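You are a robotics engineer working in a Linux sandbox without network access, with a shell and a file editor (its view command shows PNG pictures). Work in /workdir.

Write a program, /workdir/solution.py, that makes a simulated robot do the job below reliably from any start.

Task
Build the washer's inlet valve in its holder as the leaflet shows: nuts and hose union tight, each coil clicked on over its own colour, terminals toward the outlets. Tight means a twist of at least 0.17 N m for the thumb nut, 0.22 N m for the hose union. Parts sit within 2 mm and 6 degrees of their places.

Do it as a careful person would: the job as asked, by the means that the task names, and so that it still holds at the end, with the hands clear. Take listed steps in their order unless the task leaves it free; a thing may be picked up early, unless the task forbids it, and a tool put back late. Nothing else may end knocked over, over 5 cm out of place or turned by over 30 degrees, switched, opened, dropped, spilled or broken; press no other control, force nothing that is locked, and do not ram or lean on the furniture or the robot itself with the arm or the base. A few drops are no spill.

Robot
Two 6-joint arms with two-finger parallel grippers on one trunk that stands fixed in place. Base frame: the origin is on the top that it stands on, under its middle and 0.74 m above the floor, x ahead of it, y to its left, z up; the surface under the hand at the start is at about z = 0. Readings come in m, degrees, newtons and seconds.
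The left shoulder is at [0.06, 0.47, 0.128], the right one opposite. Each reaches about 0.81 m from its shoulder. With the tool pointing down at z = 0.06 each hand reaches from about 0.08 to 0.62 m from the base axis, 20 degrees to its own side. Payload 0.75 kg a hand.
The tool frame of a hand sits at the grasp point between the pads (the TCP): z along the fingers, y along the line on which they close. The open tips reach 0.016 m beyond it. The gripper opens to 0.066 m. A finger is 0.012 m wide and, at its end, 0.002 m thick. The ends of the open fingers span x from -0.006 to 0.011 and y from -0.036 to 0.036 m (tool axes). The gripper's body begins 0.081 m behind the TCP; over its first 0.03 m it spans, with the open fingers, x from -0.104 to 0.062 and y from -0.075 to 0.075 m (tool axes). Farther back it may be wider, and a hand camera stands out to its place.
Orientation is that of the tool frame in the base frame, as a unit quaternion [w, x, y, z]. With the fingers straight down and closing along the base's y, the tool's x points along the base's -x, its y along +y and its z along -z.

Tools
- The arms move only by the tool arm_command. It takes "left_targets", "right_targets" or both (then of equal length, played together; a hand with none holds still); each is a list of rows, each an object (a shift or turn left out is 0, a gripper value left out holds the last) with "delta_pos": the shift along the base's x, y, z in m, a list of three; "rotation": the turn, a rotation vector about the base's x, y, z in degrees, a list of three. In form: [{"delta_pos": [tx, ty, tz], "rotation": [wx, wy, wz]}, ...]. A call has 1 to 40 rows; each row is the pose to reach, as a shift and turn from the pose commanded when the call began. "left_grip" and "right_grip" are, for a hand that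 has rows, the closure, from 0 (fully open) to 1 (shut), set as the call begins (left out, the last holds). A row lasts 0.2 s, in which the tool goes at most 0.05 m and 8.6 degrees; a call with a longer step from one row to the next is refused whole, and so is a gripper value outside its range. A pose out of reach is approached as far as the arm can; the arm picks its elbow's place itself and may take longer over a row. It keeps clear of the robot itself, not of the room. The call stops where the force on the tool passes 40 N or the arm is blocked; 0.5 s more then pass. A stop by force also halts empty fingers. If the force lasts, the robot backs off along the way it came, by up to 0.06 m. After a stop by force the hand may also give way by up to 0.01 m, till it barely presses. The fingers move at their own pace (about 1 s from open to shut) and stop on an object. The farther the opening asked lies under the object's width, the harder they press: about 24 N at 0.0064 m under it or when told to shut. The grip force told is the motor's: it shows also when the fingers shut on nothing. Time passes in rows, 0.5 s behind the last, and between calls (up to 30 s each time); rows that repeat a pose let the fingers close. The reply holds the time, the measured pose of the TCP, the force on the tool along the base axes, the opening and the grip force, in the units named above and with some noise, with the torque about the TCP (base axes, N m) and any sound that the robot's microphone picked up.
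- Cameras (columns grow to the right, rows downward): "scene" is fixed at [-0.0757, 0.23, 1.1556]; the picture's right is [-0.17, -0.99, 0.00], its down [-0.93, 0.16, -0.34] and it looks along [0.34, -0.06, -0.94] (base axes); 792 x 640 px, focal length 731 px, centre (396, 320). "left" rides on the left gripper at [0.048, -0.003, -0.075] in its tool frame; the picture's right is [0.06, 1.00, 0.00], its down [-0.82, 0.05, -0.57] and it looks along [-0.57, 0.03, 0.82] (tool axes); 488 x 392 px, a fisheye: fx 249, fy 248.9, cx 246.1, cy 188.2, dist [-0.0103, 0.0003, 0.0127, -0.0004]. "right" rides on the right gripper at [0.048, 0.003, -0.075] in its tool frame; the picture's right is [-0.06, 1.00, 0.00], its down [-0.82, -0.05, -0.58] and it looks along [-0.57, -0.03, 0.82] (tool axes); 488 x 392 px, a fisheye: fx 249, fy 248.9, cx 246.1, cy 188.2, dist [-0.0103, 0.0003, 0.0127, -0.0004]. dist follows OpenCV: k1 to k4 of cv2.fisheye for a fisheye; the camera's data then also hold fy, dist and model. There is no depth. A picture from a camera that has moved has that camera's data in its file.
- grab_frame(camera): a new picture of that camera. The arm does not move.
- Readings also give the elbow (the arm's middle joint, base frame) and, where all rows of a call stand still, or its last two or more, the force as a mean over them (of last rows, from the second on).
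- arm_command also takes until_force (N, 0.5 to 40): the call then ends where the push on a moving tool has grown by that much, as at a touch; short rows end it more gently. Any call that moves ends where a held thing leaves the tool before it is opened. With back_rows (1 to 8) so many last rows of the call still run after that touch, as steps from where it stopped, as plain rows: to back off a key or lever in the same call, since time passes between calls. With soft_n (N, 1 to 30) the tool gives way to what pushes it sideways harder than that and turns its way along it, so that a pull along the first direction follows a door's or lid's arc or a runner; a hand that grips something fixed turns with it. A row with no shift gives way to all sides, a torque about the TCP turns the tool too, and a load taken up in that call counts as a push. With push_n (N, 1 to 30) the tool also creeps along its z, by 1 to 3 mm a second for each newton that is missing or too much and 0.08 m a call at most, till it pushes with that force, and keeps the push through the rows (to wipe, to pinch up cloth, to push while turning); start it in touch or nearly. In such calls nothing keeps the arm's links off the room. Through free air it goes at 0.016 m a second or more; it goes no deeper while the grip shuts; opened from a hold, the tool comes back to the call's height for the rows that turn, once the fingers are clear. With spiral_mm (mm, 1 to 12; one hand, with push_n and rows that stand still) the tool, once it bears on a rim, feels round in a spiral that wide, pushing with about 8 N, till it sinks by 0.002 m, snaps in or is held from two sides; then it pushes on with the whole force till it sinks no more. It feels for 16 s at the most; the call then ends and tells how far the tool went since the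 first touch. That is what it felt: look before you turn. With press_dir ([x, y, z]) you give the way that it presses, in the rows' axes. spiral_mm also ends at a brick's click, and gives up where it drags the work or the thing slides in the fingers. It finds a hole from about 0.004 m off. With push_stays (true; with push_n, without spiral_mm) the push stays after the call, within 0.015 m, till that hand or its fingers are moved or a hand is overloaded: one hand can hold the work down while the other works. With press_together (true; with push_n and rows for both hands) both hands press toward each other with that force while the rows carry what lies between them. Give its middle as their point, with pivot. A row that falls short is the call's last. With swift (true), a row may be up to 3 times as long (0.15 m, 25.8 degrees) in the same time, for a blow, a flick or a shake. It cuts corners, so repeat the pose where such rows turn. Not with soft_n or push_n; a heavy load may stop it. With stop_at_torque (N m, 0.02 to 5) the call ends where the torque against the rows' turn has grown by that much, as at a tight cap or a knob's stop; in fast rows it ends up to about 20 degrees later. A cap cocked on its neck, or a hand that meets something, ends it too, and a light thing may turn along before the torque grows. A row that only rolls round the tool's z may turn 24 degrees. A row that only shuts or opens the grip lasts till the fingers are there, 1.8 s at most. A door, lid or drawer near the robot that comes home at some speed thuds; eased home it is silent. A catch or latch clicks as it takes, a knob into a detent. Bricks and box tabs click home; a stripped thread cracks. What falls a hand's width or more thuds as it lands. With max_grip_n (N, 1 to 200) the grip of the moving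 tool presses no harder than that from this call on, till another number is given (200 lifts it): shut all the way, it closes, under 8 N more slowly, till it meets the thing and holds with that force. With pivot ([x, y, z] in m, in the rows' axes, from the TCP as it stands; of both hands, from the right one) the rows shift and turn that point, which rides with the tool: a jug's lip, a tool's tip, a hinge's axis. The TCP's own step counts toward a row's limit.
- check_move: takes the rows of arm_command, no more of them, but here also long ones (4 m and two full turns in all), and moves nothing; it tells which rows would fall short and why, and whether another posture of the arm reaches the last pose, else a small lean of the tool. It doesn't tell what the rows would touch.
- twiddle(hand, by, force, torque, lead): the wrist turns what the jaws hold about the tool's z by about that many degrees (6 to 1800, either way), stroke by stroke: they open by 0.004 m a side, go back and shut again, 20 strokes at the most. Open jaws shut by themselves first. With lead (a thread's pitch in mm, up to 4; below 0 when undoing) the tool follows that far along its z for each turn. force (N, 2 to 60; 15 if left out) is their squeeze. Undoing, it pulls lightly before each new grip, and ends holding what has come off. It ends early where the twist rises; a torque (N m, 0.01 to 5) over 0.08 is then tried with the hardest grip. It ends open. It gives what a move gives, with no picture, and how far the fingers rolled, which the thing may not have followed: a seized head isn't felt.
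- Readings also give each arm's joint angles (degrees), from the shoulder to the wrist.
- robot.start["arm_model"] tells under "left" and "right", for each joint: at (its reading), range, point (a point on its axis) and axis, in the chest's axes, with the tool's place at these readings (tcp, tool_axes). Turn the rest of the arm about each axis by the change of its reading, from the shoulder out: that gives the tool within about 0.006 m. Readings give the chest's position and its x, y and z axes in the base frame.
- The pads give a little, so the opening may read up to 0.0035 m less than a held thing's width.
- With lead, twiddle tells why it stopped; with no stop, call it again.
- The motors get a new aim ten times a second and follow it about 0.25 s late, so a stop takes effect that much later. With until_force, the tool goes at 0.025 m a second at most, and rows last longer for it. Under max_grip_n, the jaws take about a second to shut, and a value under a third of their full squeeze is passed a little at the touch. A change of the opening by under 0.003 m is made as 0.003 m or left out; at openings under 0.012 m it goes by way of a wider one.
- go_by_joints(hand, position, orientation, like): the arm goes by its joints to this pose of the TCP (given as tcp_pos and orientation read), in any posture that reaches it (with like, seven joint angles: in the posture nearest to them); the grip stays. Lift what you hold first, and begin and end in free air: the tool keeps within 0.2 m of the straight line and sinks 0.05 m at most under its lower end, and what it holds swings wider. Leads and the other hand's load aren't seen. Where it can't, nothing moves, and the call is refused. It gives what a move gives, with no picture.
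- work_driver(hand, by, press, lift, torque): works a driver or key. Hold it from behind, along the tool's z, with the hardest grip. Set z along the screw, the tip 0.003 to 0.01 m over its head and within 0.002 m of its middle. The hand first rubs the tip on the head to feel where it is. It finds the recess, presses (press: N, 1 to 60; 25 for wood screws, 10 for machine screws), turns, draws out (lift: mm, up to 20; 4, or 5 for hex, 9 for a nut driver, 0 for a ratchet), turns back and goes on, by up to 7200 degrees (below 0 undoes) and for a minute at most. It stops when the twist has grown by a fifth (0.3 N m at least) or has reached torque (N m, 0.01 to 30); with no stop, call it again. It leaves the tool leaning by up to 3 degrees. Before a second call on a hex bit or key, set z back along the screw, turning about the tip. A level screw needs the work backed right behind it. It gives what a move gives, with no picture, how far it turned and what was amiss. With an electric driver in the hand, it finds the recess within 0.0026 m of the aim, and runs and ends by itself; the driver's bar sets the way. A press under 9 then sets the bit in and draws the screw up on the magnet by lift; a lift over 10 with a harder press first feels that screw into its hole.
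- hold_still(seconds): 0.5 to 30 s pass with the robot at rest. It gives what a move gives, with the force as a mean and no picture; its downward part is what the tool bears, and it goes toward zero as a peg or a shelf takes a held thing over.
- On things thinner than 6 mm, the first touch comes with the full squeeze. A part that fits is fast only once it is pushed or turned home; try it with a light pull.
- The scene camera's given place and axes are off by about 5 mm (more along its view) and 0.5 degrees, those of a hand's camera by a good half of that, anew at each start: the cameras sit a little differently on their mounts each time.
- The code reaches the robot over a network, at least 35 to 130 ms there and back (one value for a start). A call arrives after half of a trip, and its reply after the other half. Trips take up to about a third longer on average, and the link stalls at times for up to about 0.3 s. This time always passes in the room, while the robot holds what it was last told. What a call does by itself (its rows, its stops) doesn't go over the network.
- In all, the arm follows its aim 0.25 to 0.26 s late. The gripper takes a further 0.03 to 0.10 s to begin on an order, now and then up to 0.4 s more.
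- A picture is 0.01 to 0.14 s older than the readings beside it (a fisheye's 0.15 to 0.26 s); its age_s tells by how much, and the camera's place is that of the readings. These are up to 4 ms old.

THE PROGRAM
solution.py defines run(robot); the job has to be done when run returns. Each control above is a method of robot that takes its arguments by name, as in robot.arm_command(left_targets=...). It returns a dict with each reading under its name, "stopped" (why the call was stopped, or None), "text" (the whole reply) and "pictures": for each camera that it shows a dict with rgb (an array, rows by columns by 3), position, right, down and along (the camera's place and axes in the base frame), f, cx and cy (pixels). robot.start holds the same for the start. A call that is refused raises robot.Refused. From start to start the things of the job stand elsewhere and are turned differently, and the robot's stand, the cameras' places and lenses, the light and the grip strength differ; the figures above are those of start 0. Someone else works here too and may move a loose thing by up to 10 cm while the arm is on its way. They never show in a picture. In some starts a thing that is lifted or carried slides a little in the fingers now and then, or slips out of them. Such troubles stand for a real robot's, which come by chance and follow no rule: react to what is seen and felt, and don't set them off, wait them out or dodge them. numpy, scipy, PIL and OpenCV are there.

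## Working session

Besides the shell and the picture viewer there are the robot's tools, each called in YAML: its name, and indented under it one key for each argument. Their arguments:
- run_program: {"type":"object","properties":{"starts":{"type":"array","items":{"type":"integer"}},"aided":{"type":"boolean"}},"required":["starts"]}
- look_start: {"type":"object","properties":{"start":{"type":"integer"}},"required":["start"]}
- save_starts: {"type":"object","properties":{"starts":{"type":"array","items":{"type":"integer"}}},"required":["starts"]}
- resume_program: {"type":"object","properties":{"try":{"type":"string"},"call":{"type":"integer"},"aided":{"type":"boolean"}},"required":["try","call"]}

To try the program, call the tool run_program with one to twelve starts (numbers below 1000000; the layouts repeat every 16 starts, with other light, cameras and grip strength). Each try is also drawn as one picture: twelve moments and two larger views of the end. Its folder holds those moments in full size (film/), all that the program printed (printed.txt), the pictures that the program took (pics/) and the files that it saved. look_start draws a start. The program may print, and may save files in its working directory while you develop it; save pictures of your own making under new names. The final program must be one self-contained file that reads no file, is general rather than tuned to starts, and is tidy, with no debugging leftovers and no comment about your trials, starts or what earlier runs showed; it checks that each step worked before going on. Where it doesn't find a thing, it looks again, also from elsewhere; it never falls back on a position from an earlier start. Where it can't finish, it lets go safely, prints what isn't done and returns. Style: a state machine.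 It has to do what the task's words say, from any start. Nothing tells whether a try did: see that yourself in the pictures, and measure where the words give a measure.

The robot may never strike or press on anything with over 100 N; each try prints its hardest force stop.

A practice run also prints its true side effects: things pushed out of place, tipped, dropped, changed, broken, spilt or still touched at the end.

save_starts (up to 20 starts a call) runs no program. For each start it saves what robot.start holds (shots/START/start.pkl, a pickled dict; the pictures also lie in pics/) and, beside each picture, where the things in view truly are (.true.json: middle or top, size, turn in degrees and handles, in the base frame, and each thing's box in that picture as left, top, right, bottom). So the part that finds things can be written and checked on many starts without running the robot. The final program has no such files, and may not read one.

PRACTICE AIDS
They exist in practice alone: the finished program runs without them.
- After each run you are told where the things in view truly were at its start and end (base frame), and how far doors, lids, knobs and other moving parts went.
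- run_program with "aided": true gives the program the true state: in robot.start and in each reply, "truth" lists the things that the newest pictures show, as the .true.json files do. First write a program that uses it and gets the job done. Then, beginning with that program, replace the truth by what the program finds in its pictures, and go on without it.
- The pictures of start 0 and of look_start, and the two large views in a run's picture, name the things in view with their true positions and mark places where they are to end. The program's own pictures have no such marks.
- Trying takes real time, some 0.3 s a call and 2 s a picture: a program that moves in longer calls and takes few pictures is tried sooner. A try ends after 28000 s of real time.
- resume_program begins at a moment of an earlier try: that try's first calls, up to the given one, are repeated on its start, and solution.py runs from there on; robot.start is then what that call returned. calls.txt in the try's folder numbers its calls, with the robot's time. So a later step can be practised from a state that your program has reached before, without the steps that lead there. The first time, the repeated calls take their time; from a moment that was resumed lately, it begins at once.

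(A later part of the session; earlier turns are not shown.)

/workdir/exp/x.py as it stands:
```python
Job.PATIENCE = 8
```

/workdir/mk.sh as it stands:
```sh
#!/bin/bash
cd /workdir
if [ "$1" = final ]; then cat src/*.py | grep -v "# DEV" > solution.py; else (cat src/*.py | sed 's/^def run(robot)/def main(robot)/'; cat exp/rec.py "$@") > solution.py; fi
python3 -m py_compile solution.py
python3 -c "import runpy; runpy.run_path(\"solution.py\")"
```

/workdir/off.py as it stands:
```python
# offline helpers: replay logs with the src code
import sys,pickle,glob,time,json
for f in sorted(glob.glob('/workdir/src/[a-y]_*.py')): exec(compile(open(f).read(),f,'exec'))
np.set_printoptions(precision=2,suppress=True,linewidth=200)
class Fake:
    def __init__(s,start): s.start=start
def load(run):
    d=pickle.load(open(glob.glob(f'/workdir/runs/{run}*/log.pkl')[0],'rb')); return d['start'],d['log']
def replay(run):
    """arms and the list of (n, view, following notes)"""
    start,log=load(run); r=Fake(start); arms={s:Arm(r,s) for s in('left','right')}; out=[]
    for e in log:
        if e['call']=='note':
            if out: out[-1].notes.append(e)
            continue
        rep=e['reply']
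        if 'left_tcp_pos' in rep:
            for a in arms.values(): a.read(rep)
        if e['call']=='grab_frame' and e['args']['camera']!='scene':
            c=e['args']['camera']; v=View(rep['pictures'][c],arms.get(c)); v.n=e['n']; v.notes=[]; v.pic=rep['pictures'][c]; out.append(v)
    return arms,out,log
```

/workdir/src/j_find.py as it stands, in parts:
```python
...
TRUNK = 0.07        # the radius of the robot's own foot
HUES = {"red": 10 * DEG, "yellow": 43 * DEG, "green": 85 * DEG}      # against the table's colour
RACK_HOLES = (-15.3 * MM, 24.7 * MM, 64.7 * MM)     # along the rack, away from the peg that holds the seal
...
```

```bash
cd /workdir && sed -n 171,600p src/k_job.py; cat src/z_run.py; cat exp/rec.py
```

```text
            self.leads += [lead for lead in strangers(views, self.room.things)
                           if np.linalg.norm(np.array(visited + self.leads) - lead, axis=1).min() > 0.06]
            say("leads", *self.leads)  # DEV
        self.troubles += 3
        return self.survey

    @property
    def missing(self):
        return [kind for kind, count, _ in STOCK if len(self.room.of_kind(kind)) < count]

    def take_stock(self, views, window, middle=None):
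        """Forgets the loose things that the views no longer show, and adds the missing ones that they do show."""
        room, maps = self.room, EdgeMaps(views, *window)
        for thing in list(room.things):
            if thing not in self.built and thing.kind not in (HOLDER, STAND) and (
                    middle is None or np.linalg.norm(thing.pose.p - middle) < 0.065 + thing.kind.radius):
                room.things.remove(thing)
                seen = seen_in(views, thing, room.things)
                in_rack = thing.kind is PLUNGER and not thing.fallen and thing.bottom > 3 * MM      # better found by its hole
                if seen.support > 0.38 and coloured_like(seen.kind, seen.colour) and not in_rack:
                    room.things.append(seen)
                else: say("forgot", seen)  # DEV
        for kind, count, usual in STOCK:
            missing = count - len(room.of_kind(kind))
            if missing:
                lost = self.surveys > 1 or middle is not None
                found = (find_lost if lost else find)(kind, usual * MM, maps, missing, room.things)
                room.things += found + [Thing(STAND, plate.pose.raised(-usual * MM)) for plate in found
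                                        if kind is PLATE and not room.of_kind(STAND) and plate.bottom > 13 * MM]
                if found: say("found", *found)  # DEV

    # ------------------------------------------------------------ fetching

    def choose(self):
        """Picks the thing for the next step, the arm and the way to hold it."""
        if not self.todo:
            return self.finish
        self.step = step = self.todo[0]
        loose = [thing for thing in self.room.of_kind(step.kind) if thing not in self.built]
        if step.kind is COIL:
            colours = [self.rings[BORES.index(round(later.seat.p[0] / MM))] for later in self.todo]
            loose = [coil for colour, coil in by_colour(loose, colours).items() if colour == colours[0]]
        if not loose or not self.room.of_kind(HOLDER):
            raise Trouble("not found")
        relayed = self.thing
        for thing in sorted(loose, key=lambda thing: (thing is not relayed, np.linalg.norm(thing.pose.p - self.seat().p))):
            found = not thing.fallen and self.bringings(thing, thing is relayed) or turnings(self.arms, self.room, thing)
            if found:
                break
        else:
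            raise Trouble("no hand can bring it from where it is")
        self.thing, self.route = thing, min(found, key=lambda route: route.cost + route.relay)
        self.grip, self.felt_home, self.route.arm.clicked = self.route.grip, False, False
        self.turned = self.seat().inverse @ self.route.goal
        say("==", step.name, self.route.arm.side, self.route.cost, "relay" * self.route.relay, "r", self.route.arm.radius(self.route.start.p), self.route.arm.radius(self.route.goal.p), "lean", np.arccos(-(self.route.start @ self.route.hold).R[2, 2]) / DEG, np.arccos(-(self.route.goal @ self.route.hold).R[2, 2]) / DEG, "tilt", self.route.start.tilt / DEG, self.route.goal.tilt / DEG)  # DEV
        return self.locate

    def bringings(self, thing, relayed):
        """The ways of bringing a standing thing to its seat, with one hand or by way of the table."""
        goal, grip = self.seat(), GRIPS[thing.kind]
        found = [route for arm in self.arms for route in routes(arm, self.room, thing, goal, grip)]
        if any(route.cost < grip.detour or relayed for route in found):
            return found
        return found + relays(self.nearer_arm(thing.pose.p), self.nearer_arm(goal.p), self.room, thing, goal, grip)

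    def seat(self):
        if self.step.kind is BODY:
            return self.room.of_kind(HOLDER)[0].pose @ BODY_IN_HOLDER
        return self.built[0].pose @ self.step.seat

    def holding(self):
        arm, grip = self.arm, self.grip
        least = grip.shut - 2 * MM if grip.shut else grip.width - 5 * MM
        return arm.squeeze > 0.8 and least < arm.opening < grip.width + 1 * MM

    @property
    def load_kind(self):
        """The load's shape in the fingers; the soft things, which are not squeezed all the way, give."""
        share = min((self.arm.opening + 1 * MM) / self.grip.width, 1) if self.grip.shut else 1
        return self.thing.kind.squashed(share)

    def locate(self):
        """Brings the open hand over the thing and finds its exact place."""
        route, thing = self.route, self.thing
        self.use(route.arm)
        arm, kind, blockers = self.arm, thing.kind, thing.neighbours(self.room.things)
        tool, opening = route.start @ route.hold, self.grip.wide
        above = tool.raised(lift_needed(tool, thing.top + 8 * MM))
        if kind is PLUNGER:         # only its long sides show well, so it takes two views to place it
            self.travel(above.raised(15 * MM), opening)
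            views = [arm.side_view()]
            arm.move(above)
        else:
            self.travel(above, opening)
            views = []
        views.append(arm.view())
        seen = fit_around(kind, route.start, views, blockers)
        say("look", seen, route.start.way_to(seen.pose))  # DEV
        if kind is NUT and self.troubles <= self.PATIENCE:
            flipped = fit_around(kind, kind.flipped(route.start), views, blockers)
            say("flipped", flipped.support)  # DEV
            if flipped.support > max(seen.support + 0.07, 0.4):
                thing.pose, self.troubles = flipped.pose, self.troubles + 1
                return self.choose
        if seen.support < 0.35 - kind.faint:
            raise Trouble("it is no longer where it was")
        thing.pose = seen.pose
        return self.take

    def take(self):
        """Grips the thing, sees how it lies in the fingers and lifts it."""
        arm, thing, kind = self.arm, self.thing, self.thing.kind
        tool, blockers = thing.pose @ self.route.hold, thing.neighbours(self.room.things)
        if isinstance(self.grip, Pinch):
            arm.settle(tool.raised(arm.height_over(tool)), side=1 * MM, height=3 * MM, yaw=3 * DEG)
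        arm.move(tool, pace=0.012)
        arm.settle(tool, side=0.8 * MM, height=0.8 * MM, yaw=(1 if kind.period else 2 if thing.fallen else 5) * DEG)
        arm.grip(self.grip.shut)
        view = arm.view()
        if not self.holding():
            raise Trouble("the fingers did not get it")
        across = view.tool.R[:, 1]
        centred = thing.pose.moved(across * (across @ (view.tool.p - tool.p)))
        gripped = fit(self.load_kind, centred, [view], reaches=(3, 2, 1.5, 1.5), blockers=blockers)
        plain = kind is not PLUNGER and gripped.support > 0.35 and np.linalg.norm(gripped.middle - Thing(kind, centred).middle) < 2 * MM
        self.held = view.tool.inverse @ (gripped.pose if plain else centred)
        self.held_look = self.load_in(view, [self.held], blockers).pose
        say("gripped", arm.tries, arm.opening, arm.squeeze, gripped.support, plain, centred.way_to(gripped.pose), self.held.way_to(self.held_look))  # DEV
        arm.move(arm.pose.raised(0.02), pace=0.008)
        return self.carry

    def load_in(self, view, guesses, blockers=(), spread=IN_HAND):
        """The load in the tool's frame, as this view alone shows it."""
        seen = best_fit(self.load_kind, [view.tool @ held for held in guesses], [view], spread, reaches=(2.5, 1.5, 1.5),
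                        blockers=blockers, axes=view.tool.R)
        return Thing(seen.kind, view.tool.inverse @ seen.pose, seen.support)

    def look_at_load(self):
        """Makes sure that the load is still there, and follows it where it has slid or swung; gives the view."""
        view = self.arm.view()
        if not self.holding():
            raise Trouble("it slipped out of the fingers")
        pads, down = Pose(PADS.p - 4 * MM * EZ), -view.tool.R[2]
        if self.thing.kind is PLUNGER:          # its ends show plainly only now that it is out of its rack
            shifts = np.outer(np.linspace(-3 * MM, 3 * MM, 9), np.cross(EY, down))
            seen = self.load_in(view, [self.held.moved(shift) for shift in shifts], spread=UNMOVED)
            say("plunger", seen.support, self.held.way_to(seen.pose))  # DEV
            if seen.support > 0.25:
                self.held = self.held_look = seen.pose
        still = self.load_in(view, [self.held_look])
        moved = self.load_in(view, [pads.moved(slide * MM * down, swing * DEG * EY) @ pads.inverse @ self.held_look
                                    for slide in (0, 3, 6, 9) for swing in (0, -10, 10, -22, 22)])
        seen = moved if moved.support > max(still.support + 0.18, 0.45) else still
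        slid = self.held_look.way_to(seen.pose)
        say("in hand", still.support, moved.support, self.arm.opening, slid, self.held_look.way_to(moved.pose))  # DEV
        if seen is moved or (seen.support > 0.45 and np.abs(slid[[0, 2, 4]] / (2 * MM, 3 * MM, 4 * DEG)).max() > 1):
            self.held, self.held_look = self.held.moved(slid[:3], slid[3:]), seen.pose
            say("SLID")  # DEV
        return view

    def carry(self):
        arm, route = self.arm, self.route
        if route.relay:
            self.travel((route.goal @ route.hold).raised(10 * MM))
            self.look_at_load()
            return self.set_down
        self.travel((self.seat() @ self.turned).raised(self.step.entry + 10 * MM) @ self.held.inverse)
        view = self.look_at_load()
        if self.built:
            body, load = self.built[0], Thing(self.thing.kind, view.tool @ self.held)
            seen = fit(BODY, body.pose, [view], IN_POCKET, (2, 1.5, 1.5), [load] + self.built[1:])
            say("body", seen.support, body.pose.way_to(seen.pose))  # DEV
            if seen.support > 0.25:
                body.pose = seen.pose
        self.play = np.zeros(3)
        if self.thing.kind is SEAL:         # the strainer, whose stem it goes over, may stand a little off the middle
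            strainer = self.seat() @ Pose(-FLANGE * MM * EZ)
            seen = fit(STRAINER, strainer, [view], IN_POCKET, (2, 1.5, 1.5), [load])
            self.play = (seen.pose.p - strainer.p) * (seen.support > 0.4)
            say("play", seen.support, self.play * 1000)  # DEV
        return self.put_in

    # ------------------------------------------------------------ putting in

    def enter(self, aim, level):
        """Lines the load up just over the height at which it meets a guide, and dips it in."""
        arm = self.arm
        arm.move(aim.raised(level + 3 * MM) @ self.held.inverse, pace=0.005, free=level == self.step.entry)
        arm.settle(aim.raised(level), self.held, 0.45 * MM, 1.7 * MM, (0.4 if self.thing.kind.period else 5) * DEG, 3 * MM)
        say("hover", arm.tries, aim.way_to(arm.pose @ self.held))  # DEV
        arm.dip(arm.height_over(aim, self.held) - level + 3 * MM)
        say("dip", aim.way_to(arm.pose @ self.held), arm.force)  # DEV

    def release(self):
        arm = self.arm
        top = max(self.skyline, self.load.top) if self.held else self.skyline
        arm.relax(max(self.grip.wide if self.route.relay else self.grip.width + 2 * PLACE_GAP, arm.opening))
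        self.held = None
        self.rise(top)

    def set_down(self):
        """Leaves the load on the table: for the other hand, or to drop into a better stance."""
        thing, goal, pinched = self.thing, self.route.goal, isinstance(self.grip, Pinch)
        self.arm.lower(thing.kind.grounded(goal @ self.route.hold @ self.held) if pinched else goal, self.held)
        left_at = Pose(np.r_[self.load.pose.p[:2], goal.p[2]], goal.R)
        self.release()
        if pinched:
            thing.pose, self.troubles = goal, self.troubles + 1
            return self.search if self.troubles <= self.PATIENCE else self.give_up
        seen = fit_around(thing.kind, left_at, [self.arm.view()], ())
        say("relayed", seen, goal.way_to(seen.pose))  # DEV
        thing.pose = seen.pose
        if seen.support < 0.33 - thing.kind.faint:
            raise Trouble("it is not where it was set down")
        return self.choose

    def put_in(self):
        """Enters the load guide by guide; where it bears on a rim, lifts it a little and tries again beside."""
        arm, step = self.arm, self.step
        seat, level = (self.seat() @ self.turned).moved(self.play), step.entry
        for _ in range(3 + len(step.guides)):
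            aim = seat.moved(hand_axes(heading_and_lean(arm.pose.R)[0]) @ FEELERS[self.misses % len(FEELERS)])
            self.enter(aim, level)
            ahead = step.guides[step.guides < level - 5 * MM]
            goal = ahead[0] + 5 * MM if len(ahead) else step.rest
            left = arm.lower(aim.raised(goal), self.held)
            if left > 3 * MM and step.kind is SEAL:         # a catch swings it in the light grip
                self.misses = len(FEELERS)
                break
            if 3 * MM < left < 7 * MM and step.kind is PLATE and not len(ahead):        # it may hang lower than thought
                return self.let_go
            if left > 3 * MM:
                level = step.entry if goal + left > step.entry - 2 * MM else goal + left
                self.misses += 1
            elif len(ahead):
                level = ahead[0]
            elif step.kind in THREADS:
                return self.screw
            else:
                return self.press
        raise Trouble("it does not go in")

    def regrip(self, angle, height, spot=FINGERTIPS):
        """Opens, rolls back to an angle and takes hold again, with that spot of the tool that far above the seat."""
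        arm = self.arm
        if arm.opening < self.grip.width + PLACE_GAP:
            arm.relax(self.grip.width + 2 * PLACE_GAP)
        arm.send(arm.rolled(angle, 22 * DEG))
        tips = Pose(self.seat().p + height * EZ, hand_axes(heading_and_lean(arm.pose.R)[0]))
        if np.hypot(*((arm.pose @ spot).p - tips.p)[:2]) > 6 * MM:
            raise Trouble("the hand is pushed off")
        arm.settle(tips, spot, 0.9 * MM, 1.2 * MM, 8 * DEG)
        arm.grip(0)
        say("regrip", arm.tries, ((arm.pose @ spot).p - self.seat().p) * 1000, arm.opening)  # DEV
        if not self.holding():
            raise Trouble("the fingers did not get it")

    def screw(self):
        """Turns a nut or the union down stroke by stroke, till it meets its seat and comes tight."""
        arm, grip, rise = self.arm, self.grip, self.step.rest
        pitch, tight = THREADS[self.thing.kind]
        self.thing.pose, self.held = self.seat() @ self.turned, None
        arm.relax(grip.width + 2 * PLACE_GAP)
        first, last = arm.roll_range()
        for _ in range(int(2 * np.pi * (rise / pitch + 4) / (last - first))):
            self.regrip(first, grip.span[0] + rise)
            before = arm.joints[5]
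            arm.bear_down(1.5 * MM)
            met = arm.twist(last, 12 * DEG, 0.6 * tight)
            rise = max(rise - pitch * abs(arm.joints[5] - before) / (2 * np.pi), 0)
            say("stroke", met, (arm.joints[5] - before) / DEG, ((arm.pose @ FINGERTIPS).p - self.seat().p) * 1000, arm.opening, arm.torque)  # DEV
            if met and self.tighten(first, min(rise, 1 * MM), tight):
                self.felt_home = True
                return self.let_go
        raise Trouble("it does not come tight")

    def tighten(self, first, rise, tight):
        """Short strokes, each from a fresh grip, till they meet more than the twist asked for and get no further;
        tells whether they did."""
        arm, met = self.arm, 0
        for start in first + np.arange(8) * 7 * DEG:
            self.regrip(start, self.grip.span[0] + rise, PADS)
            met += arm.twist(start + 35 * DEG, 5 * DEG, 1.3 * tight)
            say("tighten", met, (arm.chain.screw * arm.joints[5] - start) / DEG, ((arm.pose @ PADS).p - self.seat().p) * 1000, arm.opening, arm.torque)  # DEV
            if met > (1 if arm.chain.screw * arm.joints[5] - start < 10 * DEG else 3):
                return True
        return False

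    def screw_again(self):
        """Brings the open hand down again round the thing in its seat."""
        self.use(self.route.arm)
        tool = self.thing.pose.raised(self.step.rest) @ self.route.hold
        above = tool.raised(self.thing.kind.height)
        self.travel(above, self.grip.width + 2 * PLACE_GAP)
        self.arm.settle(above, height=2 * MM, yaw=5 * DEG)
        self.arm.move(tool, pace=0.005)
        return self.screw

    def press(self):
        """With the thing at its seat: a coil is home only once it is pushed till it clicks."""
        if self.thing.kind is COIL:
            self.arm.push(33)
            say("press", self.arm.clicked, self.seat().way_to(self.arm.pose))  # DEV
        self.felt_home = self.thing.kind is not COIL
        return self.let_go

    def tamp(self):
        """Presses on a thing from above with the fingertips, and feels whether it is at its seat."""
        self.use(self.route.arm)
        arm, thing = self.arm, self.thing
        opening, height = np.array(STRADDLE[thing.kind]) * MM
        tool = Pose(thing.pose.p + height * EZ, (thing.pose @ self.route.hold).R) @ PADS.inverse
        tool = tool.raised(lift_needed(tool, thing.pose.p[2] + height))
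        self.travel(tool.raised(self.step.entry + 8 * MM), opening)
        for height in (self.step.entry + 2 * MM, 6 * MM):
            if arm.lower(tool.raised(height)) < 2 * MM:
                arm.settle(tool.raised(height), height=2 * MM, yaw=2 * DEG)
        arm.lower(tool.raised(-5 * MM * (thing.kind in MOUTHS)))
        say("tamped", tool.way_to(arm.pose))  # DEV
        if not -4.5 * MM < arm.height_over(tool) < 2.5 * MM:
            self.felt_home = False
            raise Trouble("it is not felt at its seat")
        return self.press

    def let_go(self):
        self.thing.pose = self.seat() @ self.turned
        self.felt_home |= self.thing.kind is COIL and self.arm.clicked
        self.release()
        return self.check

    def inspect(self, views):
        """The thing, if the views show it at its seat, and whether it sits right there."""
        seat, kind, blockers = self.thing.pose, self.thing.kind, self.thing.neighbours(self.room.things)
        if kind in MOUTHS:          # their edges are faint in the body, but what they cover is dark
            others = [thing for thing in self.built[1:] if np.hypot(*(thing.pose.p - seat.p)[:2]) > 10 * MM]
            say("covered", [colour_of(self.thing, [view], MOUTHS[kind], others)[0].round(2).item() for view in views])  # DEV
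            covered = all(colour_of(self.thing, [view], MOUTHS[kind], others)[0] > 0.25 for view in views)
            return self.thing if covered else None, covered
        home = fit(kind, seat, views, IN_SEAT, (2.5, 2, 1.5, 1.5), blockers)
        high = best_fit(kind, [seat.raised(z * MM) for z in (4, 8, 12)], views, IN_SEAT, blockers=blockers)
        seen = high if high.support > home.support + 0.1 else home
        say("placed", home.support, high.support, seat.way_to(seen.pose), colour_of(seen, views))  # DEV
        off = np.abs(seat.way_to(seen.pose) / SEATED)
        if kind is PLATE:       # pale on the pale body: where the views leave a doubt, the fingertips decide
            return seen, self.tamps > 0 or (seen.support > 0.3 and off.max() < 1)
        if seen.support < (0.3 if coloured_like(kind, colour_of(seen, views)) else 0.55):
            return None, False
        askew = kind in (SEAL, COIL) and seen.support < 0.45
        if kind is DIAPHRAGM and self.felt_home:        # black in a black bore: its height is felt better than seen
            off[2] /= 3
        return seen, off.max() < 1 and not askew

    def check(self):
        """Looks whether the thing sits in its seat; from more sides where one view leaves a doubt."""
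        arm, thing, kind = self.arm, self.thing, self.thing.kind
        arm.move(arm.pose.raised(12 * MM), opening=0.05)
        views = [arm.view()] + ([arm.side_view()] if kind is PLUNGER else [])
        seen, right = self.inspect(views)
        if kind is BODY or not right:
            views = self.look_round(thing.pose.p, 0.04) + views * (kind not in MOUTHS)
            seen, right = self.inspect(views)
        if not seen:
            raise Trouble("it is not in its seat")
        if not (right and self.felt_home):
            print("%s: it is not home yet" % self.step.name)
            self.troubles += 1
            if self.troubles > self.PATIENCE:
                return self.give_up
            if kind in THREADS:
                return self.screw_again
            self.tamps += 1
            if self.tamps % 3 and (right or kind is not COIL):
                return self.tamp
            thing.pose = seen.pose
            return self.choose
        if kind is BODY:
            thing.pose = fit(BODY, thing.pose, views, blockers=thing.neighbours(self.room.things)).pose
            self.rings = ring_colours(thing, views)
            say("rings", self.rings)  # DEV
        self.built.append(thing)
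        self.todo.pop(0)
        self.thing, self.troubles, self.misses, self.tamps, self.room.mishaps = None, 0, 0, 0, []
        return self.choose

    # ------------------------------------------------------------ when things go wrong, and the end

    def recover(self):
        """Comes up from where the hand is; goes on with its load, or looks for the thing again."""
        arm = self.arm
        if self.held and self.holding():
            self.rise((arm.pose @ self.held).p[2] + self.step.entry)
            if self.misses >= len(FEELERS):         # it may not lie in the fingers as thought: take it anew
                self.route, self.misses = (asides(self.room, self.thing, self.route) + [self.route])[0], 0
            return self.carry
        if self.held and not self.route.relay and np.hypot(*(self.load.pose.p - self.seat().p)[:2]) < 10 * MM:
            return self.let_go          # it may have dropped into its seat
        if self.held:
            self.thing.pose = upright(*self.load.middle[:2])
        if self.thing:
            self.release()
        return self.search

    def give_up(self):
        """Leaves a load on a free spot, or where it came from."""
        if self.held and self.holding():
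            place = ([route.goal for route in asides(self.room, self.thing, self.route)] + [self.route.start])[0]
            self.rise(self.skyline)
            self.travel(place.raised(20 * MM) @ self.held.inverse)
            self.arm.lower(place, self.held)
        if self.thing:
            self.release()
        return self.finish

    def finish(self):
        print("Not done: " + ", ".join(step.name for step in self.todo) if self.todo else "The valve is built.")
        self.park()
        return None


def run(robot):
    Job(robot).run()


# ---- development recorder
import pickle as _pk, traceback as _tb, time as _time, io as _io, glob as _glob, sys as _sys
RESUME = None   # (run folder, checkpoint number)
STOP = None     # stop when this many steps are built
class Rec:
    def __init__(s, robot):
        s._r = robot; s.start = robot.start; s.Refused = robot.Refused; s.log = []; s.n = 0; s.t = 0
    def __getattr__(s, name):
        f = getattr(s._r, name)
        def g(**k):
            r = f(**k); s.n += 1; s.t = r.get('time_s', s.t)
            s.log.append({'n': s.n, 'call': name, 'args': k, 'reply': r}); return r
        return g
    def note(s, **k): s.log.append({'n': s.n, 'call': 'note', **k})
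    def save(s): _pk.dump({'start': s.start, 'log': s.log}, open('log.pkl', 'wb'))
def _fmt(x):
    if isinstance(x, Thing): return '%s %s y%.1f s%.2f' % (x.kind.name, np.round(x.pose.p * 1000, 1), x.pose.yaw / DEG, x.support)
    if isinstance(x, np.ndarray) and x.shape == (6,): return '[%.1f %.1f %.1f | %.1f %.1f %.1f]' % (*(x[:3] * 1000), *np.degrees(x[3:]))
    if isinstance(x, (float, np.floating)): return '%.4g' % x if abs(x) < .1 else '%.2f' % x
    return str(x)
_print = print
def say(*a):
    with open('say.txt', 'a') as f: _print('%d/%.0f' % (REC.n, REC.t), *map(_fmt, a), file=f)
def tell(*a): say('!!', *a); _print('%d' % REC.n, *[str(x)[:300] for x in a], flush=True)
def extra(arm): return [line[:90] for line in arm.reply["text"].split("\n") if not line.startswith(("left", "right", "chest", "time"))]
class _P(_pk.Pickler):
    def persistent_id(s, o):
        if o is REC: return ('rec',)
        if isinstance(o, type) and globals().get(o.__name__) is o and o.__module__ == Pose.__module__: return ('g', o.__name__)
        if isinstance(o, Kind): return ('g', next(k for k, v in globals().items() if v is o))
        if isinstance(o, Step) and o in STEPS: return ('step', STEPS.index(o))
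        if isinstance(o, Grip): return ('grip', next(k for k, v in globals().items() if isinstance(v, Kind) and GRIPS.get(v) is o))
        if isinstance(o, View):
            if not hasattr(o, 'file'):
                o.file = 'view%d_%d.pkl' % (REC.n, id(o)); d = {k: v for k, v in o.__dict__.items() if k not in ('image', 'clear', 'arm')}
                _P(open(o.file, 'wb')).dump((o.arm.side, d))
            return ('view', o.file)
    def reducer_override(s, o):
        if not isinstance(o, type) and type(o).__module__ == Pose.__module__ and hasattr(o, '__dict__') and not callable(type(o).__dict__.get('__get__')) and type(o).__name__ in globals():
            return object.__new__, (type(o),), o.__dict__
        return NotImplemented
class _U(_pk.Unpickler):
    views = {}
    def persistent_load(s, p):
        if p[0] == 'rec': return REC
        if p[0] == 'g': return globals()[p[1]]
        if p[0] == 'step': return STEPS[p[1]]
        if p[0] == 'grip': return GRIPS[globals()[p[1]]]
        if p[1] not in _U.views:
            side, d = _U(open(_glob.glob('/workdir/runs/*/' + p[1])[0], 'rb')).load(); v = object.__new__(View); v.__dict__.update(d); v.side = side; _U.views[p[1]] = v
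        return _U.views[p[1]]
def restore(folder, n):
    job, name = _U(open(_glob.glob('/workdir/runs/%s*/ck%d_*.pkl' % (folder, n))[-1], 'rb')).load()
    for a in job.arms: hasattr(a, 'commanded') or a.note_aim(a.aim)
    job.__dict__.setdefault('leads', []); job.room.__dict__.setdefault('mishaps', [])
    for v in _U.views.values(): v.arm = job.arms[v.side == 'right']
    return job, name
class Stop(BaseException): pass
def checkpoint(job, state):
    if not _glob.glob('ck%d_*.pkl' % REC.n): _P(open('ck%d_%s.pkl' % (REC.n, state.__name__), 'wb')).dump((job, state.__name__))
    if STOP is not None and len(job.built) >= STOP and state.__name__ == 'choose': raise Stop
def run(robot):
    rec = Rec(robot); globals()['REC'] = rec; globals()['print'] = tell
    np.set_printoptions(precision=2, suppress=True, linewidth=200)
    try:
        if RESUME and robot.start['time_s'] > 1:
            job, name = restore(*RESUME); rec.n = RESUME[1]; job.__dict__.pop('survey', 0); job.begin = getattr(job, name); globals().get('patch', id)(job); job.run()
        else: main(rec)
    except Stop: pass
    except Exception: _print(_tb.format_exc()[-1500:])
    rec.save()
```

```bash
cd /workdir && sed -i 's/"red": 10 \* DEG, "yellow": 43 \* DEG, "green": 85 \* DEG/"red": 8 * DEG, "yellow": 48 * DEG, "green": 100 * DEG/' src/j_find.py && echo "" > exp/x.py && ./mk.sh exp/x.py && cat rm.py t23.py && ls runs | tail -20 && (time python3 rm.py 27) 2>&1 | tail -40
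```

```text
# offline: take_stock + choose for every step on the saved surveys
exec(open("/workdir/off.py").read()); exec(open("/workdir/sv.py").read().replace("from off import *",""))
exec(open('/workdir/exp/rec.py').read())
class _R: start=None; Refused=Exception
REC=Rec(_R())
def job_of(s):
    A,V=survey(s); j=object.__new__(Job); j.arms=A; j.arm=A[0]; j.room,j.built,j.todo=Room(),[],list(STEPS); j.surveys=1; j.thing=j.held=None; j.rings=['red','yellow','green']
    j.take_stock(V,Room.AREA); j.room.map_table(V); return j,[k.name for k in j.missing]
if __name__=='__main__':
  _say=say
  for s in map(int,sys.argv[1:]):
    t0=time.time(); say=lambda *a:0; j,ok=job_of(s); print('start',s,ok,'%.0f s'%(time.time()-t0)); out=[]
    while j.todo:
        t0=time.time()
        try: j.choose()
        except Trouble as e: out.append('%s: %s'%(j.todo.pop(0).name,e)); continue
        r=j.route; out.append('%s %s%.1f%s(%d)%s'%(j.step.kind.name[-5:],r.arm.side[0],r.cost,'R'*r.relay,heading_and_lean(r.hold.R)[1][:2].round(2).__abs__().max()/DEG,'[%.0fs]'%(time.time()-t0) if time.time()-t0>3 else '')); j.thing.pose=r.goal
        if not r.relay: j.built.append(j.thing); j.todo.pop(0); j.thing=None
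        if len(out)>30: break
    print('  '+'; '.join(out),flush=True)
exec(open('/workdir/off.py').read())
start,log=load('040_start59'); r=Fake(start)
say=lambda *a:print(*a)
for side in ('left','right'):
    a=Arm(r,side)
    for k,ch in enumerate((0,1,-1)):
        P=[round_shoulder(a,*p) for p in SURVEY[side]+np.array([-0.01, 4, 0, 12, 0])*ch]
        print(side,k,np.array([mast_gap(p) for p in P]),[i for i,p in enumerate(P) if a.posture(p) is None])
        for p,q in zip(P,P[1:]): a.past_mast(p,q)
038_start44
038_start48
038_start49
038_start50
038_start51
039_start52
039_start53
040_start55
040_start56
040_start57
040_start58
040_start59
041_start60
041_start61
041_start62
041_start63
041_start64
041_start65
041_start66
041_start67
start 27 [] 36 s
  body l1.1(0); hragm l2.7(0)[5s]; hragm l2.7(0)[5s]; hragm l3.4(14); unger r0.7(0); unger r0.6(0); unger r0.6(0);  tube l0.3(0);  tube l0.3(0);  tube l0.4(0); plate r1.4(0); b nut r1.4R(0); b nut l1.4(0); b nut r1.4(0); ainer l1.1(0); seal r2.2(0); union r0.4(0); coil r0.7(0); coil r2.4(0); coil r2.3(0)

real	1m8.380s
user	1m8.741s
sys	0m1.302s
```

```bash
cd /workdir && sed -i "s/040_start59/012_start17/" t23.py && ls runs/012_start17* | head -20; python3 t23.py 2>&1 | tail -30; ls runs/041_start66 | head -50; ls runs/041_start63 | grep -c ck; ls runs/041_start67 | grep -c ck
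```

```text
calls.txt
film.png
log.pkl
printed.txt
solution.py
left 0 [0.23 0.19 0.17 0.25 0.16 0.12 0.11 0.11 0.11 0.1  0.19 0.25 0.24 0.28 0.36 0.34 0.42 0.37] []
left 1 [0.26 0.21 0.22 0.27 0.19 0.16 0.1  0.14 0.15 0.13 0.2  0.27 0.28 0.3  0.37 0.37 0.43 0.38] []
left 2 [0.21 0.15 0.13 0.22 0.14 0.09 0.12 0.09 0.06 0.09 0.18 0.23 0.21 0.28 0.33 0.33 0.42 0.37] []
right 0 [0.31 0.34 0.45 0.4  0.43 0.33 0.38 0.36 0.22 0.16 0.14 0.19 0.21 0.12 0.07 0.19 0.33] []
right 1 [0.25 0.27 0.39 0.36 0.4  0.3  0.33 0.33 0.2  0.13 0.12 0.17 0.21 0.09 0.03 0.18 0.3 ] []
right 2 [0.37 0.39 0.49 0.43 0.47 0.36 0.42 0.4  0.24 0.2  0.16 0.2  0.23 0.17 0.13 0.22 0.36] []
calls.txt
ck108_choose.pkl
ck112_take.pkl
ck130_check.pkl
ck1_survey.pkl
ck215_check.pkl
ck243_press.pkl
ck246_check.pkl
ck288_check.pkl
ck321_press.pkl
ck369_check.pkl
ck415_check.pkl
ck454_check.pkl
ck487_check.pkl
ck551_check.pkl
ck566_choose.pkl
ck594_take.pkl
ck684_check.pkl
ck687_choose.pkl
ck802_check.pkl
ck805_choose.pkl
ck809_take.pkl
ck827_check.pkl
ck842_choose.pkl
ck846_take.pkl
ck863_choose.pkl
ck867_take.pkl
ck890_check.pkl
ck893_choose.pkl
ck897_take.pkl
ck915_choose.pkl
ck919_take.pkl
ck984_check.pkl
ck987_choose.pkl
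ck991_take.pkl
film.png
printed.txt
say.txt
solution.py
42
36
```

```bash
cd /workdir && cat runs/041_start66/printed.txt; tail -60 runs/041_start66/say.txt
```

```text
503 clamp plate: it is not in its seat
1000 middle coil: it slipped out of the fingers
1026 middle coil: it slipped out of the fingers
1042 middle coil: the left arm was stopped: out of reach
1046 middle coil: the left arm was stopped: out of reach
1153 middle coil: not found
1263 middle coil: the right arm was stopped: out of reach
1266 Not done: middle coil, left coil, right coil
893/1510 placed 0.61 0.65 [0.3 -0.2 1.7 | -2.5 -2.3 -0.0] [1.74 0.55 0.21]
893/1510 == hose union right 0.39 relay r 0.47 0.48 lean 0.01623 0 tilt 0.01623 0
897/1519 look hose union [ 432.5 -188.5    0.1] y45.0 s0.60 [-0.2 -0.1 0.2 | -0.0 0.0 0.0]
901/1524 gripped 0 0.0349 29.60 0.34 False [0.2 0.3 -0.0 | 0.0 -0.0 -0.0] [-0.6 0.1 0.2 | 0.0 -0.4 -0.0]
905/1532 in hand 0.62 0.62 0.0342 [-0.1 0.1 -0.9 | 0.1 -0.4 -0.0] [-0.1 0.1 -0.9 | 0.1 -0.4 -0.0]
910/1541 down [0.5 -0.4 -0.1 | 0.1 -0.0 0.2] [-1.1, -5.1, 5.2]
915/1548 relayed hose union [174.3  -1.8   0.1] y89.8 s0.67 [0.3 0.2 0.1 | -0.0 0.0 0.0]
915/1548 == hose union left 0.39  r 0.49 0.49 lean 0.02635 0.02799 tilt 0.02635 0.02799
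919/1559 look hose union [174.3  -1.6   0.3] y-60.2 s0.48 [-0.0 0.2 0.2 | 0.0 0.1 -0.0]
923/1564 gripped 0 0.0338 29.70 0.47 True [0.4 -0.1 0.1 | -0.0 0.0 0.0] [-0.0 0.0 -0.2 | 0.0 -0.2 -0.0]
927/1571 in hand 0.53 0.53 0.0338 [-0.0 0.0 -0.1 | -0.0 -0.2 -0.0] [-0.0 0.0 -0.1 | -0.0 -0.2 -0.0]
927/1571 body 0.68 [-0.1 -0.2 -0.0 | -0.0 -0.0 -0.0]
929/1574 hover 1 [0.1 -0.4 12.0 | -0.1 0.0 -0.2]
930/1576 dip [-0.1 0.4 5.6 | 0.5 0.4 -0.2] [-1.8, 4.9, -1.8]
933/1580 down [0.7 -0.3 -0.0 | 0.1 0.1 0.0] [-2.6, 3.8, 7.2]
940/1587 regrip 0 [ 0.22  0.09 10.73] 0.0353
942/1594 stroke False -319.22 [-0.2  0.   9.2] 0.0349 [-0.22, -0.15, 0.06]
949/1605 regrip 3 [ 0.23 -0.59  9.01] 0.0346
951/1612 stroke False -319.50 [ 0.48 -0.66  6.65] 0.0342 [0.0, -0.23, 0.03]
955/1619 regrip 0 [ 0.51 -0.12  6.74] 0.0342
957/1626 stroke False -319.50 [ 1.35 -0.09  4.75] 0.0338 [0.04, -0.34, 0.04]
965/1638 regrip 4 [-0.36  0.24  3.72] 0.0349
967/1643 stroke True -126.89 [0.63 0.55 2.96] 0.0349 [-0.25, 0.08, -0.27]
974/1651 regrip 3 [0.65 0.13 2.97] 0.0342
975/1652 tighten 1 0.32 [ 0.58 -0.15  2.87] 0.0342 [-0.16, -0.06, -0.2]
980/1658 regrip 1 [0.45 0.14 2.97] 0.0346
981/1659 tighten 2 0.11 [0.35 0.3  2.96] 0.0346 [-0.03, -0.02, -0.2]
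987/1666 placed 0.46 0.34 [0.3 0.0 0.8 | -0.2 -0.4 0.0] [0.85 0.69 0.6 ]
987/1666 == middle coil right 0.77 relay r 0.47 0.48 lean 0.01474 0 tilt 0.01474 0
991/1678 look coil [324.3 -80.9   0.3] y-74.4 s0.89 [-0.1 0.4 0.2 | 0.0 -0.0 -0.1]
998/1686 gripped 3 0.0292 29.80 0.86 True [-0.4 0.2 -0.0 | 0.0 0.0 0.3] [0.0 0.0 -0.0 | -0.0 0.1 0.0]
1000/1692 !! middle coil: it slipped out of the fingers
1016/1724    cand coil [ 46.  107.5   0. ] y59.1 s0.67 0.01057 0.72 [2.38 1.69 0.73]
1016/1724    cand coil [ 46.1 107.5  26.1] y-120.0 s0.64 180.00 0.69 [0.12 0.13 0.1 ]
1016/1724    cand coil [ 45.4 107.7   0.4] y59.4 s0.68 2.06 0.68 [2.38 1.69 0.73]
1016/1724    cand coil [ 46.4 107.4  26.6] y-119.9 s0.64 179.07 0.64 [0.12 0.12 0.1 ]
1016/1724 brass [-0.05 -0.03 -0.03]
1016/1724 found coil [ 46.1 107.5  26.1] y-120.9 s0.67
1016/1724 == middle coil left 0.85 relay r 0.36 0.34 lean 40.00 48.00 tilt 179.99 92.01
1019/1759 look coil [ 46.2 107.7  26.2] y-120.9 s0.76 [0.1 0.2 0.1 | 0.0 0.0 -0.1]
1024/1764 gripped 0 0.0295 30.50 0.69 True [0.2 0.3 0.0 | 0.0 0.0 -0.4] [-0.2 0.0 0.2 | 0.0 2.0 -0.1]
1026/1769 !! middle coil: it slipped out of the fingers
1035/1788 PAST MAST [ 0.03  0.02  0.01 -0.01 -0.02 -0.02 -0.    0.01  0.01  0.02  0.02  0.01]
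1041/1799    cand coil [-3.  65.2  0. ] y93.8 s0.57 0.0122 0.62 [2.4  1.68 0.56]
1041/1799    cand coil [-3.1 64.9  0.6] y93.9 s0.59 1.13 0.59 [2.41 1.67 0.56]
1041/1799 brass [-0.   -0.02 -0.06 -0.02 -0.04 -0.09 -0.01 -0.04 -0.06 -0.01 -0.02 -0.04]
1041/1799 found coil [-3.  65.2 26.1] y-86.2 s0.57
1041/1799 == middle coil left 2.25 relay r 0.41 0.34 lean 40.00 48.00 tilt 179.99 92.00
1042/1816 !! middle coil: the left arm was stopped: out of reach
1045/1820 PAST MAST [ 0.   -0.03 -0.01 -0.   -0.01 -0.02  0.02  0.03  0.04  0.03  0.02  0.02]
1046/1826 !! middle coil: the left arm was stopped: out of reach
1046/1826 PAST MAST [-0.02 -0.02  0.    0.04  0.07  0.1   0.13  0.16  0.18  0.21  0.23  0.26]
1153/2017 !! middle coil: not found
1260/2231    cand coil [-2.5 65.2 -0. ] y4.2 s0.53 0.01274 0.58 [2.   1.38 0.51]
1260/2231    cand coil [-3.9 64.6  0.1] y2.6 s0.55 2.92 0.55 [2.02 1.39 0.52]
1260/2231 brass [-0.06 -0.06 -0.07 -0.05 -0.05 -0.06 -0.02 -0.04 -0.05 -0.01 -0.02 -0.03]
1260/2231 found coil [-2.5 65.2 26.1] y-175.8 s0.53
1260/2231 == middle coil right 3.46 relay r 0.54 0.37 lean 48.00 40.00 tilt 179.99 92.01
1263/2276 !! middle coil: the right arm was stopped: out of reach
1266/2280 !! Not done: middle coil, left coil, right coil
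```

```bash
cd /workdir && echo "RESUME=('041_start66',987)" > exp/x.py && ./mk.sh exp/x.py
```

```text
(no output)
```

resume_program:
  try: "041_start66"
  call: 987
  aided: false

```text
start 66: the program ran to its end; ended at 2196 s after 272 calls; force stops 0; side effects: none; picture: runs/042_start66/film.png
truly, at the start (base frame, m): valve body middle [0.418, 0.372, 0.024], turned -90.0 degrees; diaphragm middle [0.19, 0.253, 0.008], turned -72.0 degrees; plunger middle [0.207, -0.112, 0.02], turned -89.0 degrees; guide tube middle [0.418, 0.191, 0.021], turned -103.0 degrees; diaphragm middle [0.299, 0.267, 0.008], turned -71.0 degrees; plunger middle [0.208, -0.152, 0.02], turned -89.0 degrees; guide tube middle [0.319, 0.318, 0.021], turned -64.0 degrees; diaphragm middle [0.159, 0.344, 0.008], turned -108.0 degrees; plunger middle [0.208, -0.192, 0.02], turned -89.0 degrees; guide tube middle [0.304, 0.388, 0.021], turned -79.0 degrees; clamp plate middle [0.573, -0.123, 0.016], turned -98.0 degrees; inlet strainer middle [0.215, 0.464, 0.014], turned -115.0 degrees; seal ring middle [0.209, -0.239, 0.025], turned -89.0 degrees; red coil middle [0.34, -0.221, 0.013], turned -84.0 degrees; yellow coil middle [0.319, -0.082, 0.013], turned -74.0 degrees; green coil middle [0.334, -0.165, 0.013], turned -100.0 degrees
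truly, at the end (base frame, m): valve body middle [0.31, 0.08, 0.036], turned -90.0 degrees; guide tube middle [0.291, 0.12, 0.052], turned -112.0 degrees; guide tube middle [0.291, 0.08, 0.052], turned -106.0 degrees; guide tube middle [0.291, 0.04, 0.052], turned -166.0 degrees; clamp plate middle [0.291, 0.08, 0.042], turned -90.0 degrees; red coil middle [0.287, 0.121, 0.057], turned -90.0 degrees; yellow coil middle [0.287, 0.081, 0.057], turned -90.0 degrees; green coil middle [0.287, 0.04, 0.057], turned -90.0 degrees; thumb nut middle [0.291, 0.16, 0.052], turned -129.0 degrees; thumb nut middle [0.29, 0.0, 0.052], turned -83.0 degrees; hose union middle [0.353, 0.08, 0.071], turned -26.0 degrees; plunger block middle [0.207, -0.176, 0.013], turned -89.0 degrees; leaflet middle [0.641, 0.401, 0.133], turned -94.0 degrees; plate rest middle [0.572, -0.123, 0.007], turned -98.0 degrees
1021 middle coil: it slipped out of the fingers
1044 middle coil: the fingers did not get it
1258 The valve is built.
```

```bash
cd /workdir && cat runs/042_start66/say.txt | cut -c1-220
```

```text
987/0 == middle coil right 0.77 relay r 0.47 0.48 lean 0.01474 0 tilt 0.01474 0
991/1678 look coil [324.3 -81.1   0.2] y-74.4 s0.89 [-0.1 0.2 0.1 | 0.0 -0.0 -0.1]
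996/1684 gripped 1 0.0295 30.10 0.87 True [-0.1 0.3 0.0 | -0.0 0.0 0.2] [0.0 0.0 -0.1 | -0.0 0.0 0.0]
1000/1692 in hand 0.29 0.84 0.0295 [-3.5 -0.0 2.9 | 0.0 -9.0 -0.0] [-3.5 -0.0 2.9 | 0.0 -9.0 -0.0]
1000/1692 SLID
1005/1700 down [1.1 0.2 -0.0 | -0.3 -0.1 0.1] [-1.5, -6.3, 3.8]
1010/1707 relayed coil [162.8  -2.5   0. ] y-90.1 s0.83 [0.8 -0.5 0.0 | -0.0 -0.0 0.1]
1010/1707 == middle coil left 0.68  r 0.48 0.45 lean 0.005177 0.02569 tilt 0.005177 0.02569
1014/1718 look coil [162.4  -2.    0.1] y-90.0 s0.80 [-0.4 0.5 0.0 | 0.0 -0.0 0.1]
1019/1723 gripped 1 0.0292 29.30 0.78 True [0.2 0.3 0.0 | 0.0 -0.0 1.0] [-0.1 0.0 -0.0 | -0.0 -0.3 0.0]
1021/1728 !! middle coil: it slipped out of the fingers
1036/1756    cand coil [189.8  17.   27.8] y26.9 s0.42 174.19 0.42 [0.51 0.37 0.23]
1036/1756 brass [-0.02 -0.02 -0.04 -0.02  0.   -0.   -0.01 -0.02 -0.05 -0.04 -0.05 -0.08]
1036/1756 found coil [189.8  17.   27.8] y26.9 s0.42
1036/1756 == middle coil left 2.44 relay r 0.47 0.35 lean 26.52 54.00 tilt 174.19 97.93
1039/1794 look coil [189.8  16.7  27.7] y27.0 s0.44 [-0.0 -0.3 -0.0 | 0.0 0.0 0.1]
1044/1799 !! middle coil: the fingers did not get it
1059/1829    cand coil [200.2  26.5  14.6] y61.7 s0.45 88.33 0.45 [2.16 1.53 0.54]
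1059/1829 found coil [200.2  26.5  14.6] y61.7 s0.45
1059/1829 == middle coil right 1.47 relay r 0.52 0.36 lean 42.01 40.00 tilt 88.33 6.33
1063/1870 look coil [201.7  24.2  14.7] y61.2 s0.46 [1.4 -2.4 0.1 | 0.0 -0.0 -0.8]
1073/1882 gripped 5 0.0374 29.70 0.22 False [0.1 0.4 0.0 | 0.0 -0.0 0.7] [-0.6 -0.0 -0.0 | -0.0 -1.8 0.0]
1077/1892 in hand 0.24 0.24 0.0371 [-0.1 -0.0 1.0 | -0.0 0.5 -0.1] [-0.1 -0.0 1.0 | -0.0 0.5 -0.1]
1084/1904 down [-1.5 0.0 2.0 | -0.2 0.4 0.2] [3.0, 0.7, 7.5]
1099/1933    cand coil [ 401.6 -370.4    0. ] y-162.5 s0.82 0.008893 0.87 [2.39 1.64 0.47]
1099/1933    cand coil [ 401.5 -370.4   26.1] y17.6 s0.81 179.99 0.86 [0.64 0.43 0.2 ]
1099/1933    cand coil [ 401.5 -370.6    0.1] y-162.6 s0.82 0.62 0.82 [2.39 1.64 0.47]
1099/1933    cand coil [ 401.6 -370.4   26.2] y17.5 s0.81 179.58 0.81 [0.63 0.44 0.2 ]
1099/1933 brass [ 0.14  0.16  0.09 -0.   -0.01 -0.06  0.01  0.04  0.03 -0.06 -0.05 -0.03]
1099/1933 found coil [ 401.6 -370.4    0. ] y-162.5 s0.82
1099/1933 == middle coil right 0.91 relay r 0.36 0.48 lean 0.008893 0 tilt 0.008893 0
1102/1956 look coil [ 401.8 -370.2   -0.1] y-162.6 s0.84 [0.2 0.2 -0.1 | 0.0 0.0 -0.1]
1106/1960 gripped 0 0.0295 30.20 0.79 True [0.4 -0.2 0.0 | 0.0 0.0 0.3] [0.1 0.0 -0.1 | 0.0 0.1 0.0]
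1110/1970 in hand 0.86 0.86 0.0295 [-0.0 0.0 -0.0 | -0.0 -0.0 0.0] [-0.0 0.0 -0.0 | -0.0 -0.0 0.0]
1114/1977 down [0.6 0.8 0.1 | -0.1 -0.1 0.1] [0.3, -1.1, 1.6]
1119/1984 relayed coil [162.4  -2.5   0. ] y-90.2 s0.81 [0.4 -0.5 0.0 | -0.0 -0.0 0.0]
1119/1984 == middle coil left 0.69  r 0.48 0.45 lean 0.002704 0.02569 tilt 0.002704 0.02569
1123/1995 look coil [162.2  -2.3   0.2] y-90.2 s0.79 [-0.2 0.2 0.1 | -0.0 -0.0 -0.1]
1127/1999 gripped 0 0.0292 30.20 0.78 True [-0.0 0.3 -0.0 | -0.0 -0.0 0.2] [-0.1 0.0 0.1 | 0.0 -0.2 0.0]
1131/2006 in hand 0.76 0.76 0.0292 [-0.1 0.0 0.2 | 0.0 -0.2 0.0] [-0.1 0.0 0.2 | 0.0 -0.2 0.0]
1131/2006 body 0.46 [0.2 -0.1 0.0 | 0.0 -0.0 0.1]
1138/2015 hover 6 [-0.3 0.1 31.9 | -0.1 -0.2 0.2]
1139/2016 dip [-0.3 0.7 25.5 | 0.5 0.2 0.2] [0.0, 0.6, -1.8]
1146/2028 down [1.1 -0.4 1.6 | -0.2 -0.0 0.0] [-2.5, 3.6, 7.2]
1152/2034 press True [4.0 -0.2 35.4 | 127.2 126.1 -0.5]
1158/2042 placed 0.70 0.71 [0.7 0.0 1.7 | -0.1 -0.9 -0.1] [2.52 1.84 0.49]
1158/2042 == left coil right 2.48 relay r 0.38 0.48 lean 0.01235 8.538e-07 tilt 0.01235 8.538e-07
1162/2050 look coil [ 345.3 -220.2   -0. ] y-84.4 s0.87 [0.1 0.3 0.1 | 0.0 0.0 0.0]
1166/2054 gripped 0 0.0295 29.60 0.86 True [-0.2 0.3 0.0 | -0.0 0.0 0.6] [0.1 0.0 -0.1 | 0.0 0.1 0.0]
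1170/2062 in hand 0.86 0.86 0.0295 [-0.1 -0.0 0.1 | -0.0 -0.0 0.1] [-0.1 -0.0 0.1 | -0.0 -0.0 0.1]
1175/2071 down [0.5 0.3 0.0 | 0.0 -0.2 -0.1] [-0.2, -1.0, 6.9]
1180/2078 relayed coil [162.4  -2.    0. ] y-90.3 s0.86 [0.4 -0.0 0.0 | 0.0 -0.0 -0.2]
1180/2078 == left coil left 2.21  r 0.48 0.42 lean 0.001935 0.02502 tilt 0.001935 0.02502
1184/2089 look coil [162.2  -2.2  -0.1] y-90.1 s0.77 [-0.2 -0.1 -0.1 | -0.0 -0.0 0.2]
1189/2094 gripped 1 0.0292 30.20 0.74 True [0.1 0.4 -0.0 | 0.0 -0.0 0.3] [-0.1 0.0 0.1 | -0.0 -0.1 0.1]
1193/2101 in hand 0.74 0.74 0.0292 [-0.0 -0.0 0.1 | -0.0 -0.0 0.0] [-0.0 -0.0 0.1 | -0.0 -0.0 0.0]
1193/2101 body 0.54 [0.5 -0.2 0.0 | 0.0 -0.0 0.1]
1197/2107 hover 3 [0.2 0.1 32.8 | -0.1 -0.0 -0.0]
1198/2108 dip [-0.6 0.4 26.7 | 0.5 0.5 0.0] [1.8, -1.7, -0.3]
1205/2120 down [0.6 -0.1 1.0 | 0.0 -0.0 -0.2] [-1.6, 3.3, 7.6]
1210/2125 press True [3.4 -0.0 34.7 | 127.7 126.5 0.1]
1216/2132 placed 0.65 0.64 [-0.2 0.1 0.9 | -0.6 0.3 -0.4] [2.22 0.36 0.26]
1216/2132 == right coil right 2.55  r 0.41 0.56 lean 0.01252 0.02377 tilt 0.01252 0.02377
1220/2141 look coil [ 339.5 -165.7   -0.1] y-100.1 s0.88 [0.2 0.3 -0.1 | 0.0 0.0 0.1]
1226/2148 gripped 2 0.0292 29.70 0.82 True [0.2 0.3 0.1 | 0.0 0.0 0.0] [0.1 0.0 -0.2 | 0.0 0.0 0.0]
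1230/2155 in hand 0.82 0.82 0.0292 [-0.1 -0.0 0.2 | -0.0 0.0 -0.0] [-0.1 -0.0 0.2 | -0.0 0.0 -0.0]
1230/2155 body 0.68 [0.3 0.1 0.0 | 0.0 -0.0 -0.0]
1233/2159 hover 2 [0.6 0.3 32.0 | -0.0 -0.0 -0.1]
1235/2162 dip [-0.5 -0.6 24.3 | -0.7 0.2 -0.1] [4.7, 10.6, 1.1]
1242/2174 down [-0.1 0.4 1.6 | 0.3 -0.2 -0.2] [-1.7, -3.5, 0.2]
1252/2184 press True [2.9 1.0 34.8 | -126.7 -126.8 -3.2]
1258/2191 placed 0.77 0.80 [0.1 0.7 -0.2 | -1.0 0.3 -0.0] [0.63 1.36 0.45]
1258/2191 !! The valve is built.
```

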